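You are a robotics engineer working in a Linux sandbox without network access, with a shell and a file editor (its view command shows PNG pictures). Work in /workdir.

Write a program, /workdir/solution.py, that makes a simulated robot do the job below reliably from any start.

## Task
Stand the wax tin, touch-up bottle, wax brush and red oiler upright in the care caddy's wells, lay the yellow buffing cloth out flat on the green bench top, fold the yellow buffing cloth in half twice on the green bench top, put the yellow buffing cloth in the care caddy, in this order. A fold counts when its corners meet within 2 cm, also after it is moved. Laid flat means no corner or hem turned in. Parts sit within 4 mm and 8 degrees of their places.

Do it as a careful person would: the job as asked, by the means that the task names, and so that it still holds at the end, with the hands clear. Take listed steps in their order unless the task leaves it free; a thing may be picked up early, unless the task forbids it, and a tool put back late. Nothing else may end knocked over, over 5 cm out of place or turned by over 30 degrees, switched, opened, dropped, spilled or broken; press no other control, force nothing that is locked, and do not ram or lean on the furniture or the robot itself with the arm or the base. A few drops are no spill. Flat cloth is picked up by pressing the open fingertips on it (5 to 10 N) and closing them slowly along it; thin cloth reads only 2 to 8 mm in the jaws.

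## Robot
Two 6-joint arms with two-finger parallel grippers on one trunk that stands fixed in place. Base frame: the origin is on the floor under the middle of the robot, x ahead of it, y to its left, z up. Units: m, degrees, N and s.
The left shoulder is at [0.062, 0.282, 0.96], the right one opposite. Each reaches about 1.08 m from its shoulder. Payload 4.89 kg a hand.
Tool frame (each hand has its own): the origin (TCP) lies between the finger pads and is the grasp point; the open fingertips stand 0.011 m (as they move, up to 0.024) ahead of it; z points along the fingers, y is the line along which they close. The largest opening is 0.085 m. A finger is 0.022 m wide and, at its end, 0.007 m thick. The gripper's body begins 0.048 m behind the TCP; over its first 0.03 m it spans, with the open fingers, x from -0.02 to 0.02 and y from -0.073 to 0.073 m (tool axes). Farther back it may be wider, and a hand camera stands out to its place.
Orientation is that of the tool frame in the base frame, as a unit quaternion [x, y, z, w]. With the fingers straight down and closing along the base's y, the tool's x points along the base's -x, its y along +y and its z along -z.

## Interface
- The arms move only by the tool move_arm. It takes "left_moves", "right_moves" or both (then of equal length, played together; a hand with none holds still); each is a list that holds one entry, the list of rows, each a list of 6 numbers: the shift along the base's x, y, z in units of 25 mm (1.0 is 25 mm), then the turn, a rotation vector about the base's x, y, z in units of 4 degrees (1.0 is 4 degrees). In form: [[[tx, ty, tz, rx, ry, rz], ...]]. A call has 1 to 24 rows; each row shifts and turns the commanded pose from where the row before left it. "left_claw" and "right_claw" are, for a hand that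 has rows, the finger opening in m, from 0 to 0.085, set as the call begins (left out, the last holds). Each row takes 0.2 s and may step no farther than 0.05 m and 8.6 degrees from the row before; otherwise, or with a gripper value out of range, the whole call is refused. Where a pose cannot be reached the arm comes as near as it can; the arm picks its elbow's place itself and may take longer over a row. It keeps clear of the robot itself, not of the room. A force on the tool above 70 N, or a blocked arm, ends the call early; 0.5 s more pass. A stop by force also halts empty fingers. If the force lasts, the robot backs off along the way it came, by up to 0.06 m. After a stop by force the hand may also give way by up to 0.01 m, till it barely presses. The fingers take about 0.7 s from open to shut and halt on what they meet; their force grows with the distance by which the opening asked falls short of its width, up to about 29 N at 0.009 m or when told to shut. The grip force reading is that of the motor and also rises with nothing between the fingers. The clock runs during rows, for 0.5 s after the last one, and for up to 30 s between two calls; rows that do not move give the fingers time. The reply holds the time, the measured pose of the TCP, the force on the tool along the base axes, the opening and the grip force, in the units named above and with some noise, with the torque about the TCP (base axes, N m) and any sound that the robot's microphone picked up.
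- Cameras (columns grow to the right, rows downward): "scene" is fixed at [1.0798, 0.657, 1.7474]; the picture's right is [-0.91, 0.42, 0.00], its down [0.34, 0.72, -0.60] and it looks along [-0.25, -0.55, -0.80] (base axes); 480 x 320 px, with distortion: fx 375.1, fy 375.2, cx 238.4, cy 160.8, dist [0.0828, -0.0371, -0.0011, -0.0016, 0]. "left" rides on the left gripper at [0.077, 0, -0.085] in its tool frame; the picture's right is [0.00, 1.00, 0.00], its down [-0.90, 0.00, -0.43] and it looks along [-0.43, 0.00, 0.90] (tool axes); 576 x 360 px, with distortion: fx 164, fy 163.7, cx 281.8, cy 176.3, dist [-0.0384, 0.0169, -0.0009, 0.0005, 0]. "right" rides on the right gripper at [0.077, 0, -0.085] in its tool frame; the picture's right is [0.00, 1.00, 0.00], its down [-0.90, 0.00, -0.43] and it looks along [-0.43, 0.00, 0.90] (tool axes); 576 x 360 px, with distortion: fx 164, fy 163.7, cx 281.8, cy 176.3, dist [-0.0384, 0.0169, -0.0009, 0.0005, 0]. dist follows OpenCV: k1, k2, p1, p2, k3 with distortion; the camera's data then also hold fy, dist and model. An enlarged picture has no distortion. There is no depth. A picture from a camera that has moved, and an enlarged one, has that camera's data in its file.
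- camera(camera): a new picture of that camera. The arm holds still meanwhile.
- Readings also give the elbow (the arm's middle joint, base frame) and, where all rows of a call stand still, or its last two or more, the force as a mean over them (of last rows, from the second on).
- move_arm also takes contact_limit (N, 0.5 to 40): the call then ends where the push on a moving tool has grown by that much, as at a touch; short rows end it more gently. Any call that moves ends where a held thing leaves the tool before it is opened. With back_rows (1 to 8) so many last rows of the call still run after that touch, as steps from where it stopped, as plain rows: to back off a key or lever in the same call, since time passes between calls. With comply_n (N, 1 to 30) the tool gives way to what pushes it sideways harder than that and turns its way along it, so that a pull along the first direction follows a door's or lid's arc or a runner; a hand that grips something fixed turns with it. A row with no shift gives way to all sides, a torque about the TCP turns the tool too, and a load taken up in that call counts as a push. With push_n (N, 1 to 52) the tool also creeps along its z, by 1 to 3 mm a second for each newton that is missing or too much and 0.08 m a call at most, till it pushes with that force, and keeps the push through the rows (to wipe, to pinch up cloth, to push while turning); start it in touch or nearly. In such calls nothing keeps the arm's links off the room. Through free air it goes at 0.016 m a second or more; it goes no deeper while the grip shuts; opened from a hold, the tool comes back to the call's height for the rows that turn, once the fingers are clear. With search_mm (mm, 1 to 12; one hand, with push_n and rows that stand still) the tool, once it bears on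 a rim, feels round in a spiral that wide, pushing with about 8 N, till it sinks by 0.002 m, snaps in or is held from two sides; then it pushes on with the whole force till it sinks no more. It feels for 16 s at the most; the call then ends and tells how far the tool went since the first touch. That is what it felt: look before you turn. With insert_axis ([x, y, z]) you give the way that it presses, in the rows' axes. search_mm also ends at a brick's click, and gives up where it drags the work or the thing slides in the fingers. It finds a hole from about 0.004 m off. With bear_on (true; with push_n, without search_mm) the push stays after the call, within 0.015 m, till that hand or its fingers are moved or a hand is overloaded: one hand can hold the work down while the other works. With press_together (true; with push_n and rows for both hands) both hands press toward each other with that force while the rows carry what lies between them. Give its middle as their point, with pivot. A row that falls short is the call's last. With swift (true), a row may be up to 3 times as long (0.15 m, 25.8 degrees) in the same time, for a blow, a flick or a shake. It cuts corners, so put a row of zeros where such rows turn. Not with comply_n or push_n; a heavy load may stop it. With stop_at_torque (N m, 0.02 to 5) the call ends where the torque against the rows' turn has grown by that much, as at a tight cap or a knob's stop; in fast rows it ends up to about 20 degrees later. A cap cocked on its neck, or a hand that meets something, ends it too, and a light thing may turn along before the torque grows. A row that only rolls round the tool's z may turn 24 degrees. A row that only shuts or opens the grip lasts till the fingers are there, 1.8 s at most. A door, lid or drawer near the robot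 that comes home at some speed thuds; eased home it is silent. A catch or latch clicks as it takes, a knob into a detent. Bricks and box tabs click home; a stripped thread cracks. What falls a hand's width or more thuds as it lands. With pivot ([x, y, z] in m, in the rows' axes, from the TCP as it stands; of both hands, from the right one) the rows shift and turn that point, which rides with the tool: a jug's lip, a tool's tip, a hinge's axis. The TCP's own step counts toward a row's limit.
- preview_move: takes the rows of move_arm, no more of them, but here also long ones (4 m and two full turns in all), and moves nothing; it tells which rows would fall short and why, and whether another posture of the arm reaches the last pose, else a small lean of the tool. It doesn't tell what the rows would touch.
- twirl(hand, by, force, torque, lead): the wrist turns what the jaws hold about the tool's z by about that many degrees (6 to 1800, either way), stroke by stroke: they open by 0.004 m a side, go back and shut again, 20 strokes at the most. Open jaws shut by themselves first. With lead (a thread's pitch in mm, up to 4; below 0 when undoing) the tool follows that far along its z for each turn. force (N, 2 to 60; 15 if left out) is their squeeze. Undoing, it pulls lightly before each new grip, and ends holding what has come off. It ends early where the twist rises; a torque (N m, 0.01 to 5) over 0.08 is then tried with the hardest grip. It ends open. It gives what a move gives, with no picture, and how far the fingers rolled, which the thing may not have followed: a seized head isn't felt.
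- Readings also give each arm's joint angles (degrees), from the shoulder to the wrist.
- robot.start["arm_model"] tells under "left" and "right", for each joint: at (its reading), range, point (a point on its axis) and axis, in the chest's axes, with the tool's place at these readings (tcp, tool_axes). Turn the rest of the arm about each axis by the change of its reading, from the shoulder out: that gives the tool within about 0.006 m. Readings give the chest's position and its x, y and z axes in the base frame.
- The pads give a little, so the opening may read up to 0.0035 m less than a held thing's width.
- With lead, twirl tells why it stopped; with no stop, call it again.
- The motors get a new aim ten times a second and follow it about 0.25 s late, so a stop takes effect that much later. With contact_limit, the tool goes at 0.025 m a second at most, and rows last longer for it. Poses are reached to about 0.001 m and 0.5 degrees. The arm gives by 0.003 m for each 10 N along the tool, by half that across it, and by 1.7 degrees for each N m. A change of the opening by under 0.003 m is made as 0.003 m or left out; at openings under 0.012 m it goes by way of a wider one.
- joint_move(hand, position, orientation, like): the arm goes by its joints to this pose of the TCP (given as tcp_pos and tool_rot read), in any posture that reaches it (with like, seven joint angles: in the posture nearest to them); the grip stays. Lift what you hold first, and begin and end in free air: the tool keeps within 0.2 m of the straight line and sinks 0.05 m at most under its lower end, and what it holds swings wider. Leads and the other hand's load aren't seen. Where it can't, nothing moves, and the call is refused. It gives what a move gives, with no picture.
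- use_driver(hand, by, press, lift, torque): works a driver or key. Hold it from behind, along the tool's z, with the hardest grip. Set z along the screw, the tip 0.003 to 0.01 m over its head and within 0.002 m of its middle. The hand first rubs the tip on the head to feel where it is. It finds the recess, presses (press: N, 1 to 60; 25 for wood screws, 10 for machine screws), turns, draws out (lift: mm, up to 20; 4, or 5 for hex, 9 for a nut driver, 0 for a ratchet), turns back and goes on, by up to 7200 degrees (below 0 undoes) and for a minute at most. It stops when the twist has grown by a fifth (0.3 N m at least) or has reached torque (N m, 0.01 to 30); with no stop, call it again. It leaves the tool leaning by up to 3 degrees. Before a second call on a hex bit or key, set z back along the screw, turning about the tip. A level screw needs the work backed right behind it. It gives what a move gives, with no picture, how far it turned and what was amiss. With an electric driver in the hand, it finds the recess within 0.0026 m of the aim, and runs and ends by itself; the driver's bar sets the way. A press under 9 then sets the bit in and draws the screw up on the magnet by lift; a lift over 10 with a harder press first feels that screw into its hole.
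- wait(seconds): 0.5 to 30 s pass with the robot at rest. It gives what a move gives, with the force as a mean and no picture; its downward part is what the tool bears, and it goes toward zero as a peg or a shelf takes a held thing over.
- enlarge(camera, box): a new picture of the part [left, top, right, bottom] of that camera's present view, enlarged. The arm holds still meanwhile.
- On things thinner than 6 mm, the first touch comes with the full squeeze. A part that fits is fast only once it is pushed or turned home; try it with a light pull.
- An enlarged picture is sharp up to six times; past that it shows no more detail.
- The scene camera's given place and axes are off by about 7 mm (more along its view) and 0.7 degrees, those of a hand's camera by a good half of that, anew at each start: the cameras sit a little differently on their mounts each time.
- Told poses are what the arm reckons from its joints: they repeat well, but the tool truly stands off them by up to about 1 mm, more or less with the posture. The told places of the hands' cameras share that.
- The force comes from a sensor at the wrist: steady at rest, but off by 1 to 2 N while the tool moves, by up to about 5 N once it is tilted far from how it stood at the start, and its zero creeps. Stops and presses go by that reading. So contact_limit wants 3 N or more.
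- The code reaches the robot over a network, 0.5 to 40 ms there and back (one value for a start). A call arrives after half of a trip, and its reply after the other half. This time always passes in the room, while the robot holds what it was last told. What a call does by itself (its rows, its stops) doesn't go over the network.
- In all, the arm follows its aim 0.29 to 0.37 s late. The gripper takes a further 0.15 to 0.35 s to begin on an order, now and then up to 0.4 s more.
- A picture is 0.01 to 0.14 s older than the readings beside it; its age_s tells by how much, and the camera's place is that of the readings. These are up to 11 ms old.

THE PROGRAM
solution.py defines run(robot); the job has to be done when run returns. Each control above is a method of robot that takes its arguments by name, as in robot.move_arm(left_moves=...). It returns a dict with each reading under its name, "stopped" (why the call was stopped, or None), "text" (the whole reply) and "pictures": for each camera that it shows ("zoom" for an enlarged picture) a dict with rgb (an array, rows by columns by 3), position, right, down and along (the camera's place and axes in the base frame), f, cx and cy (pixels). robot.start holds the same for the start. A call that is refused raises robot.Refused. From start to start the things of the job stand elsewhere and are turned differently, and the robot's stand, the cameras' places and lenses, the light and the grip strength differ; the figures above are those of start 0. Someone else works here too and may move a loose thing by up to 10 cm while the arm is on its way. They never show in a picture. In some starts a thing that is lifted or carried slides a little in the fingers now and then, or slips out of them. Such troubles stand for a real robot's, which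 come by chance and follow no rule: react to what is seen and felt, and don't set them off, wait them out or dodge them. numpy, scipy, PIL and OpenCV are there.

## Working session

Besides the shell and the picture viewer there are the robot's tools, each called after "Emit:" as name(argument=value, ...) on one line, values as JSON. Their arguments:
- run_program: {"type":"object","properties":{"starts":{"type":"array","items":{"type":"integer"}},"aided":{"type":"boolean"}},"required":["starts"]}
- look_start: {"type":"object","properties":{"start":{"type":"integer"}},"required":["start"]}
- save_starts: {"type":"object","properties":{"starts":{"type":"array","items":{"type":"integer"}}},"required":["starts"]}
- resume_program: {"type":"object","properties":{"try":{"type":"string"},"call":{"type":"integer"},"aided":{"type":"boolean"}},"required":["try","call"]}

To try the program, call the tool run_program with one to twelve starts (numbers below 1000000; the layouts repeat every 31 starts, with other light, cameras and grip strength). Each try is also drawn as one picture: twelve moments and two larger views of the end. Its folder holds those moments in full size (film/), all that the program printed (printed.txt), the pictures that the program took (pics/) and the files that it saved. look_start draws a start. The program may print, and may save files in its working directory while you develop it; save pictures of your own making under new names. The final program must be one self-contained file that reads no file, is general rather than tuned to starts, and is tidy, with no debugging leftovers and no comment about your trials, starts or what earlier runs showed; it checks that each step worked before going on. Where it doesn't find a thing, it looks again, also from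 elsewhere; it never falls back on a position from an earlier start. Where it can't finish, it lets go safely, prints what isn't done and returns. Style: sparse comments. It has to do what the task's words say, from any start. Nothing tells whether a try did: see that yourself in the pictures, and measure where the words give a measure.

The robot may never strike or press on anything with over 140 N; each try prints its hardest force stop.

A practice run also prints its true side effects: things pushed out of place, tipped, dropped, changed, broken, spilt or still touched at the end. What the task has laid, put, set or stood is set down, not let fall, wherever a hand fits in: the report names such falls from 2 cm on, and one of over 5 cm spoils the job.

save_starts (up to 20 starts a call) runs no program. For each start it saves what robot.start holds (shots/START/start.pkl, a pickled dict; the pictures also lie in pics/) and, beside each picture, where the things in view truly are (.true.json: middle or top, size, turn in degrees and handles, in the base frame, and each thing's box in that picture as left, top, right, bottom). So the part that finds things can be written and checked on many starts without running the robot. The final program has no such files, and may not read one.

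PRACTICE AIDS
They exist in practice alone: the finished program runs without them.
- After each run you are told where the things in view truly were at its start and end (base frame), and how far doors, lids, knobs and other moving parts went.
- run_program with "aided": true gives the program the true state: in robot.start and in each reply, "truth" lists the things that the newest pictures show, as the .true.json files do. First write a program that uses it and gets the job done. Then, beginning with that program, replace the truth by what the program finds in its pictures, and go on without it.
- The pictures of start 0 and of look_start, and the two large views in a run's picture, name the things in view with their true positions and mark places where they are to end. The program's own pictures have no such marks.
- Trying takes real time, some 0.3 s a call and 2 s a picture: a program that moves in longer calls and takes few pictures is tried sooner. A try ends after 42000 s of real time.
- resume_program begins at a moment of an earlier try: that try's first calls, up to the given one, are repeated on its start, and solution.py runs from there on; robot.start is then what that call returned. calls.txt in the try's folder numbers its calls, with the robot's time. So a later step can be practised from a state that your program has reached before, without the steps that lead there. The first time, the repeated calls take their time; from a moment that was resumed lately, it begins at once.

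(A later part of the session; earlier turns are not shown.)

```bash
cd /workdir && wc -l src/*.py && cat dev/build.sh && cat src/a_base.py src/b_arm.py src/c_view.py
```

```text
   77 src/a_base.py
  125 src/b_arm.py
  123 src/c_view.py
  230 src/d_rig.py
  218 src/e_see.py
  193 src/f_items.py
   97 src/g_clothsee.py
  380 src/h_cloth.py
  160 src/i_fold.py
   76 src/z_run.py
 1679 total
#!/bin/bash
# build.sh MAIN : dev build of solution.py
cd /workdir
cat src/[a-y]_*.py dev/devlib.py $@ dev/guard2.py > solution.py && python3 -c "import solution"
"""Fill the care caddy: stand four items in its wells, then spread, fold and stow the cloth."""
from collections import namedtuple
from contextlib import suppress

import cv2
import numpy as np
from scipy.ndimage import gaussian_filter1d, minimum_filter1d
from scipy.optimize import minimize
from scipy.spatial.transform import Rotation

BENCH_Z = 0.74
RIM_Z, FLOOR_Z = BENCH_Z + 0.026, BENCH_Z + 0.006
UP = np.array([0., 0., 1.])
SIDE = {'left': 1, 'right': -1}
OTHER = {'left': 'right', 'right': 'left'}


class Trouble(Exception):
    """A step did not go as planned."""


# ---------------------------------------------------------------- geometry

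def vec(*a):
    return np.array(a, float)


def norm(v):
    return np.linalg.norm(v, axis=-1)


def unit(v):
    return v / (norm(v)[..., None] + 1e-12)


def heading(deg):
    a = np.radians(deg)
    return np.stack([np.cos(a), np.sin(a), 0 * a], -1)


def azimuth(v):
    return float(np.degrees(np.arctan2(v[1], v[0])))


def angle(a, b):
    return np.degrees(np.arccos(np.clip((unit(a) * unit(b)).sum(-1), -1, 1)))


def wrap(a, period=360.):
    return (a + period / 2) % period - period / 2


def turn(axis, deg):
    return Rotation.from_rotvec(unit(axis) * np.radians(deg)).as_matrix()


def above(p, height):
    return vec(p[0], p[1], BENCH_Z + height)


def grid(*axes):
    return np.stack(np.meshgrid(*axes, indexing='ij'), -1)


def span(reach, step):
    n = int(round(reach / step))
    return np.arange(-n, n + 1) * step


def cube(centre, *half):
    return centre + grid(*[(-h, h) for h in half]).reshape(-1, len(half))


def tool(yaw=0., lean=0., toward=None):
    """Fingers down with the camera behind heading yaw, then leant to point toward a heading."""
    toward = yaw if toward is None else toward
    return turn(heading(toward - 90), lean) @ turn(UP, yaw) @ np.diag([-1., 1., -1.])


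# ---------------------------------------------------------------- arm model

JOINT_RANGE = vec([-164, 164], [-89, 106], [0, 158], [-60, 267], [16, 164], [-170, 170])


def shoulder(hand):
    return vec(0.06, SIDE[hand] * 0.42, 0.96)


def tip(opening):
    """How far the fingertips stand ahead of the TCP."""
    return np.sqrt(0.057 ** 2 - (opening / 2 - 0.006) ** 2) - 0.033


def cross(a, b):
    return vec(a[1] * b[2] - a[2] * b[1], a[2] * b[0] - a[0] * b[2], a[0] * b[1] - a[1] * b[0])


def joints(hand, pose):
    """Joint angles of the elbow-up posture, the left arm mirrored; None if out of reach."""
    p, R = pose
    mirror = vec(1, -SIDE[hand], 1)
    z, x = R[:, 2] * mirror, R[:, 0] * mirror
    wrist = (p - shoulder(hand)) * mirror - 0.2421 * z
    radius = np.hypot(wrist[0], wrist[1])
    if radius < 0.15:
        return None
    q1 = azimuth(wrist) - np.degrees(np.arcsin(0.134 / radius))
    out, across = heading(q1), heading(q1 + 90)
    link = unit(cross(z, across))
    u, h = (wrist - 0.1 * link) @ out, (wrist - 0.1 * link)[2]
    c = (u * u + h * h - 0.425 ** 2 - 0.392 ** 2) / (2 * 0.425 * 0.392)
    if abs(c) > 1:
        return None
    q3 = np.arccos(c)
    q2 = np.arctan2(u, h) - np.arctan2(0.392 * np.sin(q3), 0.425 + 0.392 * c)
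    q4 = q2 + q3 + np.arctan2(link[2], link @ out)
    q5 = np.arccos(np.clip(z @ across, -1, 1))
    q6 = np.arctan2(cross(x, link) @ z, -link @ x)
    return np.r_[q1, np.degrees([q2, q3, q4, q5, q6])]


def reachable(hand, pose, bend=16., slack=0.):
    q = joints(hand, pose)
    return q is not None and q[2] > bend and bool(
        np.all((q > JOINT_RANGE[:, 0] - slack) & (q < JOINT_RANGE[:, 1] + slack)))


def radial(hand, p):
    """The heading of the arm's plane when the hand is over p."""
    d = (p - shoulder(hand))[:2]
    return azimuth(d) + SIDE[hand] * np.degrees(np.arcsin(0.134 / max(norm(d), 0.2)))


def attitude(hand, pose):
    """Yaw, unwrapped to the wrist's range, and the lean as a level vector."""
    p, R = pose
    lean, toward = angle(R[:, 2], -UP), azimuth(R[:, 2])
    yaw = azimuth(turn(heading(toward - 90), -lean) @ R[:, 1]) - 90
    middle = radial(hand, p - 0.2421 * R[:, 2])
    return middle + wrap(yaw - middle), lean * heading(toward)


def blend(hand, a, b, steps):
    """Poses from a to b: the fingertips go straight and the wrist never winds past its end."""
    (yaw0, lean0), (yaw1, lean1) = attitude(hand, a), attitude(hand, b)
    start, end = a[0] + .02 * a[1][:, 2], b[0] + .02 * b[1][:, 2]
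    upright = norm(a[1][2] - b[1][2]) < .03
    poses = []
    for t in np.arange(1, steps + 1) / steps:
        if upright:
            lean = turn(UP, t * (yaw1 - yaw0)) @ ((1 - t) * lean0 + t * turn(UP, yaw0 - yaw1) @ lean1)
        else:
            lean = (1 - t) * lean0 + t * lean1
        R = tool(yaw0 + t * (yaw1 - yaw0), norm(lean), azimuth(lean))
        poses.append((start + t * (end - start) - .02 * R[:, 2], R))
    return poses


def shifted(pose, by):
    return pose[0] + by, pose[1]


def pointing(hand, point, yaw, least=0):
    """The least leant pose that brings the shut fingertips to a point."""
    for lean in range(least, 80, 2):
        R = tool(yaw, lean, radial(hand, point))
        pose = point - tip(0) * R[:, 2], R
        if reachable(hand, pose, 24):
            return pose
    raise Trouble(f'the {hand} hand cannot reach {point.round(2)}')


def hand_balls(opening):
    """Balls (x, y, z, radius) that cover the gripper, its camera and the wrist, in tool axes."""
    y, z = opening / 2, tip(opening)
    balls = [(0, 0, -.075, .03), (0, 0, -.12, .04), (0, 0, -.18, .04), (0, 0, -.25, .05),
             (.082, 0, -.096, .021), (-.042, 0, -.097, .026)]
    for s in (-1, 1):
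        balls += [(0, s * (.035 + y * .6), -.045, .016), (0, s * .058, -.07, .018)]
        for x in (-1, 1):
            balls += [(x * .0075, s * (y + .0035), z - .0035, .0035), (x * .008, s * (y + .022), z - .053, .011)]
            balls += [(x * .004, s * (y + .007), z - back, .008) for back in (.013, .025, .037)]
    return np.array(balls)


def arm_balls(hand, pose, opening):
    balls = hand_balls(opening)
    balls[:, :3] = pose[0] + balls[:, :3] @ pose[1].T
    q = joints(hand, pose)
    if q is None:
        return balls
    out, across = heading(-SIDE[hand] * q[0]), heading(-SIDE[hand] * (q[0] + 90))
    upper, fore = np.radians([q[1], q[1] + q[2]])
    elbow = shoulder(hand) + .425 * (np.sin(upper) * out + np.cos(upper) * UP)
    wrist = elbow + .392 * (np.sin(fore) * out + np.cos(fore) * UP)
    links = [(*(elbow + k * (wrist - elbow)), .045) for k in (.2, .4, .6, .8)]
    links += [(*(wrist + k * across), .048) for k in (-.02, .06, .14)]
    return np.vstack([balls, links, (*elbow, .07)])


def gap(a, b):
    return (norm(a[:, None, :3] - b[:, :3]) - a[:, 3:] - b[:, 3]).min()


# ---------------------------------------------------------------- pictures

COLOURS = {
    'green': ((0, 0, -.1), (.09, .09, .9)),
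    'wood': ((.35, -.03, .4), (.07, .07, .9)),
    'yellow': ((.42, -.68, 0), (.13, .25, .9)),
    'red': ((1.15, 0, -.4), (.4, .12, .9)),
    'white': ((.23, .13, .5), (.09, .07, .7)),
    'navy': ((.03, .36, -.5), (.12, .13, .7)),
    'lid': ((.53, -.06, -.2), (.07, .06, .7)),
    'brown': ((.53, -.18, -.65), (.16, .08, .7)),
    'gold': ((.38, -.78, -.4), (.22, .3, .7)),
    'tan': ((.35, -.12, .3), (.06, .06, .9)),
}


class View:
    """A picture with its camera model."""

    def __init__(self, data, green=0.):
        self.rgb, self.green = data['rgb'], green
        self.pos = np.array(data['position'], float)
        self.axes = np.array([data['right'], data['down'], data['along']], float)
        self.focal = vec(data['f'], data.get('fy', data['f']))
        self.centre = vec(data['cx'], data['cy'])
        self.dist = np.array(data.get('dist', np.zeros(5)), float)
        self.size = np.array(self.rgb.shape[1::-1])

    def corrected(self, mount):
        """Apply a mounting error, given as shift and turn in the camera's own axes."""
        self.pos = self.pos + mount[:3] @ self.axes
        self.axes = Rotation.from_rotvec(mount[3:]).as_matrix().T @ self.axes
        return self

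    def px(self, points):
        c = (points - self.pos) @ self.axes.T
        depth = np.maximum(c[..., 2], 1e-3)
        x, y = np.clip(c[..., 0] / depth, -3, 3), np.clip(c[..., 1] / depth, -3, 3)
        k1, k2, p1, p2, _ = self.dist
        rr = np.minimum(x * x + y * y, 2 * ((self.size / self.focal / 2) ** 2).sum())
        gain = 1 + rr * (k1 + rr * k2)
        uv = np.stack([x * gain + 2 * p1 * x * y + p2 * (rr + 2 * x * x),
                       y * gain + 2 * p2 * x * y + p1 * (rr + 2 * y * y)], -1)
        return np.where(c[..., 2:] > 1e-3, uv * self.focal + self.centre, -1e4)

    def ray(self, uv):
        K = np.array([[self.focal[0], 0, self.centre[0]], [0, self.focal[1], self.centre[1]], [0, 0, 1]])
        xy = cv2.undistortPoints(np.asarray(uv, float).reshape(-1, 1, 2), K, self.dist)[:, 0]
        return unit(np.c_[xy, np.ones(len(xy))] @ self.axes)

    def on(self, uv, z):
        d = self.ray(uv)
        return self.pos + d * (z - self.pos[2]) / np.minimum(d[:, 2:], -0.05)

    def logs(self, blur=1.):
        return np.log(cv2.GaussianBlur(self.rgb.astype(np.float32), (0, 0), blur) + 4)

    def tints(self, blur=1.):
        """Log red/green, log blue/green and log brightness, less those of the bench top."""
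        return (self.logs(blur) @ vec((1, 0, 1 / 3), (-1, -1, 1 / 3), (0, 1, 1 / 3)) - self.green).astype(np.float32)

    def match(self, colour):
        mean, spread = COLOURS[colour]
        return np.exp(-.5 * (((self.tints() - mean) / spread) ** 2).sum(-1)).astype(np.float32)

    def shows(self, points):
        uv = self.px(points)
        return np.all((uv > 1) & (uv < self.size - 2), -1)


def sample(image, uv, outside=0.):
    """Bilinear lookup of an image at an array of pixel positions."""
    flat = uv.reshape(-1, 2).astype(np.float32)
    padded = np.resize(flat, (-(-len(flat) // 1024), 1024, 2))
    values = cv2.remap(image, padded, None, cv2.INTER_LINEAR, borderValue=(outside,) * 4)
    return values.reshape(-1, *image.shape[2:])[:len(flat)].reshape(uv.shape[:-1] + image.shape[2:])


def segment(a, b, n):
    return np.asarray(a) + np.linspace(0.1, 0.9, n)[:, None] * (np.asarray(b) - a)


def image_normals(view, points, tangents):
    t = unit(view.px(points + 1e-4 * tangents) - view.px(points))
    return np.stack([t[:, 1], -t[:, 0]], -1)


def pad_edges(opening):
    """Points and tangents on the outline of both finger pads, in tool axes, dark side to the left."""
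    y, z = opening / 2, tip(opening)
    x = .0095
    corners = np.array([(x, y + .0065, z - .004), (x, y + .0065, z), (x, y, z), (-x, y, z), (-x, y, z - .035)])
    points, tangents = [], []
    for s in (1, -1):
        for a, b, n in zip(corners * (1, s, 1), corners[1:] * (1, s, 1), (2, 12, 16, 12)):
            points.append(segment(a, b, n))
            tangents.append(np.tile(unit(b - a) * s, (n, 1)))
    return np.vstack(points), np.vstack(tangents)


def mount_error(view, pose, opening):
    """Find how a hand camera really sits from where it shows the open finger pads."""
    p, R = pose
    points, tangents = pad_edges(opening)
    points = p + points @ R.T
    normals = image_normals(view, points, tangents @ R.T)
    pixel = view.focal[0] / 164

    def contrast(shifts, roll, grey, width):
        moved = view.pos + (points - view.pos - shifts[..., None, :] @ view.axes) @ turn(view.axes[2], roll)
        uv = view.px(moved)
        step = sample(grey, uv - normals * width) - sample(grey, uv + normals * width)
        return np.clip(step, -.2, .8).mean(-1)

    shifts = grid(*[span(.009, .00075)] * 3).reshape(-1, 3)
    start = shifts[np.argmax(contrast(shifts, 0, view.logs(.7 * pixel).mean(2), 1.5 * pixel))]
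    grey = cv2.GaussianBlur(view.rgb.astype(np.float32).mean(2), (0, 0), .8)
    grey /= 2 * np.median(grey)
    best = minimize(lambda x: .002 * x[3] ** 2 - contrast(x[:3] / 1000, x[3], grey, 1.), np.r_[start * 1000, 0],
                    method='Powell', options=dict(xtol=.02, ftol=1e-4))
    return np.r_[best.x[:3] / 1000, 0, 0, np.radians(best.x[3])], -best.fun
```

```bash
cd /workdir && cat src/d_rig.py
```

```text
# ---------------------------------------------------------------- the room and the robot

BENCH_SIZE = (.65, 1.04)
CADDY_HALF = vec(.112, .15)
WELL_ROW, TRAY_ROW, TRAY_HALF = .11, -.038, .106
Item = namedtuple('Item', 'radius height well bore grips')
ITEMS = {
    'wax tin': Item(.028, .041, -.0747, .029, (.025,)),
    'touch-up bottle': Item(.018, .086, -.0075, .019, (.030, .042)),
    'wax brush': Item(.013, .083, .0451, .0142, (.027, .044)),
    'red oiler': Item(.011, .084, .0911, .012, (.027, .036)),
}


def in_caddy(caddy, u, w, z):
    return vec(caddy[0], caddy[1], z) + u * heading(caddy[2]) + w * heading(caddy[2] + 90)


class World:
    """What is known of the bench, the caddy (x, y, yaw) and the things that stand about."""

    def __init__(self):
        self.front, self.back, self.right, self.left = .5, 1.2, -.6, .6
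        self.caddy = None
        self.feet, self.posts = {}, {}
        self.surveys = 0

    def raster(self, step, heights):
        return grid(np.arange(self.front, self.back, step), np.arange(self.right, self.left + .04, step), heights)

    def place(self, name, foot):
        self.feet[name] = foot
        self.posts[name] = [(foot[0], foot[1], ITEMS[name].radius, foot[2] + ITEMS[name].height)]

    def caddy_local(self, points):
        return (points - in_caddy(self.caddy, 0, 0, 0)) @ heading(self.caddy[2] + vec(0, 90)).T

    def caddy_distance(self, points):
        return (np.abs(self.caddy_local(points)) - CADDY_HALF).max(-1)

    def tray_distance(self, points):
        return np.abs(self.caddy_local(points) - (0, TRAY_ROW)).max(-1) - TRAY_HALF

    def standing(self, skip=()):
        """Rows of x, y, radius and top for all that stands about."""
        return np.array([(9, 9, 0, 0)] + [post for name, posts in self.posts.items() if name not in skip for post in posts])

    def clearance(self, balls, skip=()):
        """Least distance of the balls from the room; fingertips may touch the bench."""
        P, r = balls[:, :3], balls[:, 3]
        finger = r < .01

        def solid(sideways, top):
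            over = P[:, 2] - top
            return np.where((sideways > 0) & (over > 0), np.hypot(sideways, over), np.maximum(sideways, over))

        beside = self.front - P[:, 0]
        distances = [P[:, 1] - self.right + .02, self.back - P[:, 0], solid(beside, BENCH_Z - .02 * finger),
                     solid(np.maximum(beside, self.left + .07 - P[:, 1]), BENCH_Z + .07)]
        if self.caddy is not None and 'caddy' not in skip:
            distances.append(solid(np.maximum(self.caddy_distance(P), -self.tray_distance(P)), RIM_Z - .008 * finger))
        posts = self.standing(skip)
        distances.append(solid(norm(P[:, :2] - posts[:, None, :2]) - posts[:, 2:3], posts[:, 3:]).min(0))
        return (np.array(distances) - r).min()


def well(world, name):
    return in_caddy(world.caddy, ITEMS[name].well, WELL_ROW, FLOOR_Z)


def seated(world, name):
    return name in world.feet and norm(world.feet[name] - well(world, name)) < .005


def distance_to_posts(world, points, name):
    posts = world.standing([name])
    return (norm(points[..., None, :2] - posts[:, :2]) - posts[:, 2]).min(-1)


class Rig:
    """The robot, with every path checked before it is run and every arrival after."""

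    def __init__(self, robot):
        self.robot, self.now = robot, robot.start
        self.world = World()
        self.mount = {name: np.zeros(6) for name in ('scene', 'left', 'right')}
        self.green = dict.fromkeys(self.mount, 0.)
        self.lens = robot.start['pictures']

    def call(self, control, **arguments):
        try:
            reply = getattr(self.robot, control)(**arguments)
        except self.robot.Refused as refusal:
            raise Trouble(f'{control} was refused: {refusal}')
        if 'left_tcp_pos' in reply:
            self.now = reply
        trace(self, control, reply)  #DEV
        return reply

    def pose(self, hand):
        return np.array(self.now[hand + '_tcp_pos']), Rotation.from_quat(self.now[hand + '_tool_rot']).as_matrix()

    def width(self, hand):
        return self.now[hand + '_grip_width']

    def tips(self, hand):
        p, R = self.pose(hand)
        return p + tip(self.width(hand)) * R[:, 2]

    def yaw(self, hand):
        return attitude(hand, self.pose(hand))[0]

    def track(self, paths, speed, starts=None):
        """Cut the legs of the hands' paths into rows that the robot accepts."""
        track = {hand: [starts[hand] if starts else self.pose(hand)] for hand in paths}
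        for leg in range(max(map(len, paths.values()))):
            goals = {hand: path[min(leg, len(path) - 1)] for hand, path in paths.items()}
            steps = 1
            while True:
                poses = {hand: [track[hand][-1]] + blend(hand, track[hand][-1], goals[hand], steps) for hand in paths}
                rows = np.vstack([self.rows(p) for p in poses.values()])
                excess = max(norm(rows[:, :3]).max() * .125 / speed, norm(rows[:, 3:]).max() / 2.1)
                if excess <= 1 and (steps > 1 or excess < .9):
                    break
                steps = max(steps + 1, int(steps * excess))
            for hand in paths:
                track[hand] += poses[hand][1:]
        return track

    @staticmethod
    def rows(poses):
        return np.array([np.r_[(q - p) / .025, Rotation.from_matrix(Q @ R.T).as_rotvec(degrees=True) / 4]
                         for (p, R), (q, Q) in zip(poses, poses[1:])])

    def fault(self, track, claw=None, skip=()):
        """Why a track must not be run, or None. It may start closer to things than it may come."""
        opening = {hand: max(self.width(hand), (claw or {}).get(hand, 0)) for hand in SIDE}
        balls = {hand: arm_balls(hand, self.pose(hand), opening[hand]) for hand in SIDE}
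        least_gap = min(.012, gap(*balls.values()) - .003)
        least = {hand: min(.001, self.world.clearance(balls[hand], skip) - .002) for hand in track}
        for poses in list(zip(*track.values()))[1:]:
            for hand, pose in zip(track, poses):
                if not reachable(hand, pose, 4, 4):
                    return f'the {hand} hand would leave its reach at {pose[0].round(2)}'
                balls[hand] = arm_balls(hand, pose, opening[hand])
                if self.world.clearance(balls[hand], skip) < least[hand]:
                    return f'the {hand} arm would touch something at {pose[0].round(2)}'
            if gap(*balls.values()) < least_gap:
                return f'the arms would meet at {poses[0][0].round(2)}'

    def move(self, paths, speed=.24, claw=None, rest=0, skip=(), touch=None, **options):
        """Run paths (lists of poses). With touch, stop at that force and tell whether it came."""
        track = self.track(paths, speed)
        fault = self.fault(track, claw, skip)
        if fault:
            raise Trouble(fault)
        rows = {hand: self.rows(poses).tolist() + [[0.] * 6] * rest for hand, poses in track.items()}
        options.update({hand + '_claw': min(float(opening), .085) for hand, opening in (claw or {}).items()})
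        if touch:
            options['contact_limit'] = touch
        for first in range(0, len(next(iter(rows.values()))), 24):
            moves = {hand + '_moves': [rows[hand][first:first + 24]] for hand in rows}
            stopped = self.call('move_arm', **moves, **options)['stopped']
            if stopped and touch and 'left the tool' not in stopped and 'passed its limit' not in stopped:
                return True
            if stopped:
                raise Trouble(stopped)
            for hand, poses in track.items():
                p, R = poses[min(first + 24, len(poses) - 1)]
                if norm(self.pose(hand)[0] - p) > .012 or np.trace(self.pose(hand)[1] @ R.T) < 2.99:
                    raise Trouble(f'the {hand} hand did not arrive')
        return False

    def reach(self, hand, pose, opening):
        """Bring an empty hand to a pose, by a detour if the other arm is in the way."""
        away = unit((pose[0] - self.pose(OTHER[hand])[0]) * (1, 1, 0))
        home = unit((shoulder(hand) - pose[0]) * (1, 1, 0))
        paths = [[pose]] + [[shifted(pose, far * way + .03 * UP), pose]
                            for far in (.1, .2, .3) for way in (unit(away + home), away, home)]
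        claw = {hand: opening}
        path = next((path for path in paths if not self.fault(self.track({hand: path}, .24), claw)), paths[0])
        self.move({hand: path}, claw=claw)

    def still(self, claw, rows=2, **options):
        """Set the fingers while the hands stay where they are."""
        for hand, opening in claw.items():
            options.update({hand + '_moves': [[[0.] * 6] * rows], hand + '_claw': min(float(opening), .085)})
        return self.call('move_arm', **options)

    def rise(self, hands, height, **options):
        """Draw the fingertips straight up to a height over the bench."""
        paths = {}
        for hand in hands:
            goal = above(self.tips(hand), height)
            if goal[2] > self.tips(hand)[2] + .004:
                pose = shifted(self.pose(hand), goal - self.tips(hand))
                paths[hand] = [pose if reachable(hand, pose, 9, 2) else pointing(hand, goal, self.yaw(hand))]
        if paths:
            self.move(paths, **options)

    def picture(self, camera, points=None):
        """A picture of the whole view, or enlarged to the given points."""
        if points is None:
            return View(self.call('camera', camera=camera)['pictures'][camera], self.green[camera]).corrected(self.mount[camera])
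        whole = View(self.lens[camera])
        if camera != 'scene':
            p, R = self.pose(camera)
            whole.pos, whole.axes = p + R @ (.077, 0, -.085), vec((0, 1, 0), (-.903, 0, -.43), (-.43, 0, .903)) @ R.T
        uv = whole.corrected(self.mount[camera]).px(points)
        low = np.clip(np.floor(uv.min(0)), 0, whole.size - 24)
        high = np.clip(np.ceil(uv.max(0)), low + 24, whole.size)
        reply = self.call('enlarge', camera=camera, box=[int(n) for n in (*low, *high)])
        return View(reply['pictures']['zoom'], self.green[camera]).corrected(self.mount[camera])

    def calibrate(self, hand):
        p, R = self.pose(hand)
        self.mount[hand] = np.zeros(6)
        view = self.picture(hand, p + cube(vec(0, 0, -.006), .026, .062, .02) @ R.T)
        self.mount[hand], contrast = mount_error(view, (p, R), min(self.width(hand), .085))
        note('mount', hand, (self.mount[hand] * 1000).round(1), round(contrast, 2))  #DEV
        return contrast > .1

    def park(self, *hands):
        self.rise(hands, .14)
        for hand in hands:
            pose = pointing(hand, vec(.47, .56, 1.02) if hand == 'left' else vec(.52, -.36, 1.02), 0)
            if norm(self.pose(hand)[0] - pose[0]) > .01 or self.width(hand) < .08:
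                self.reach(hand, pose, .085)
```

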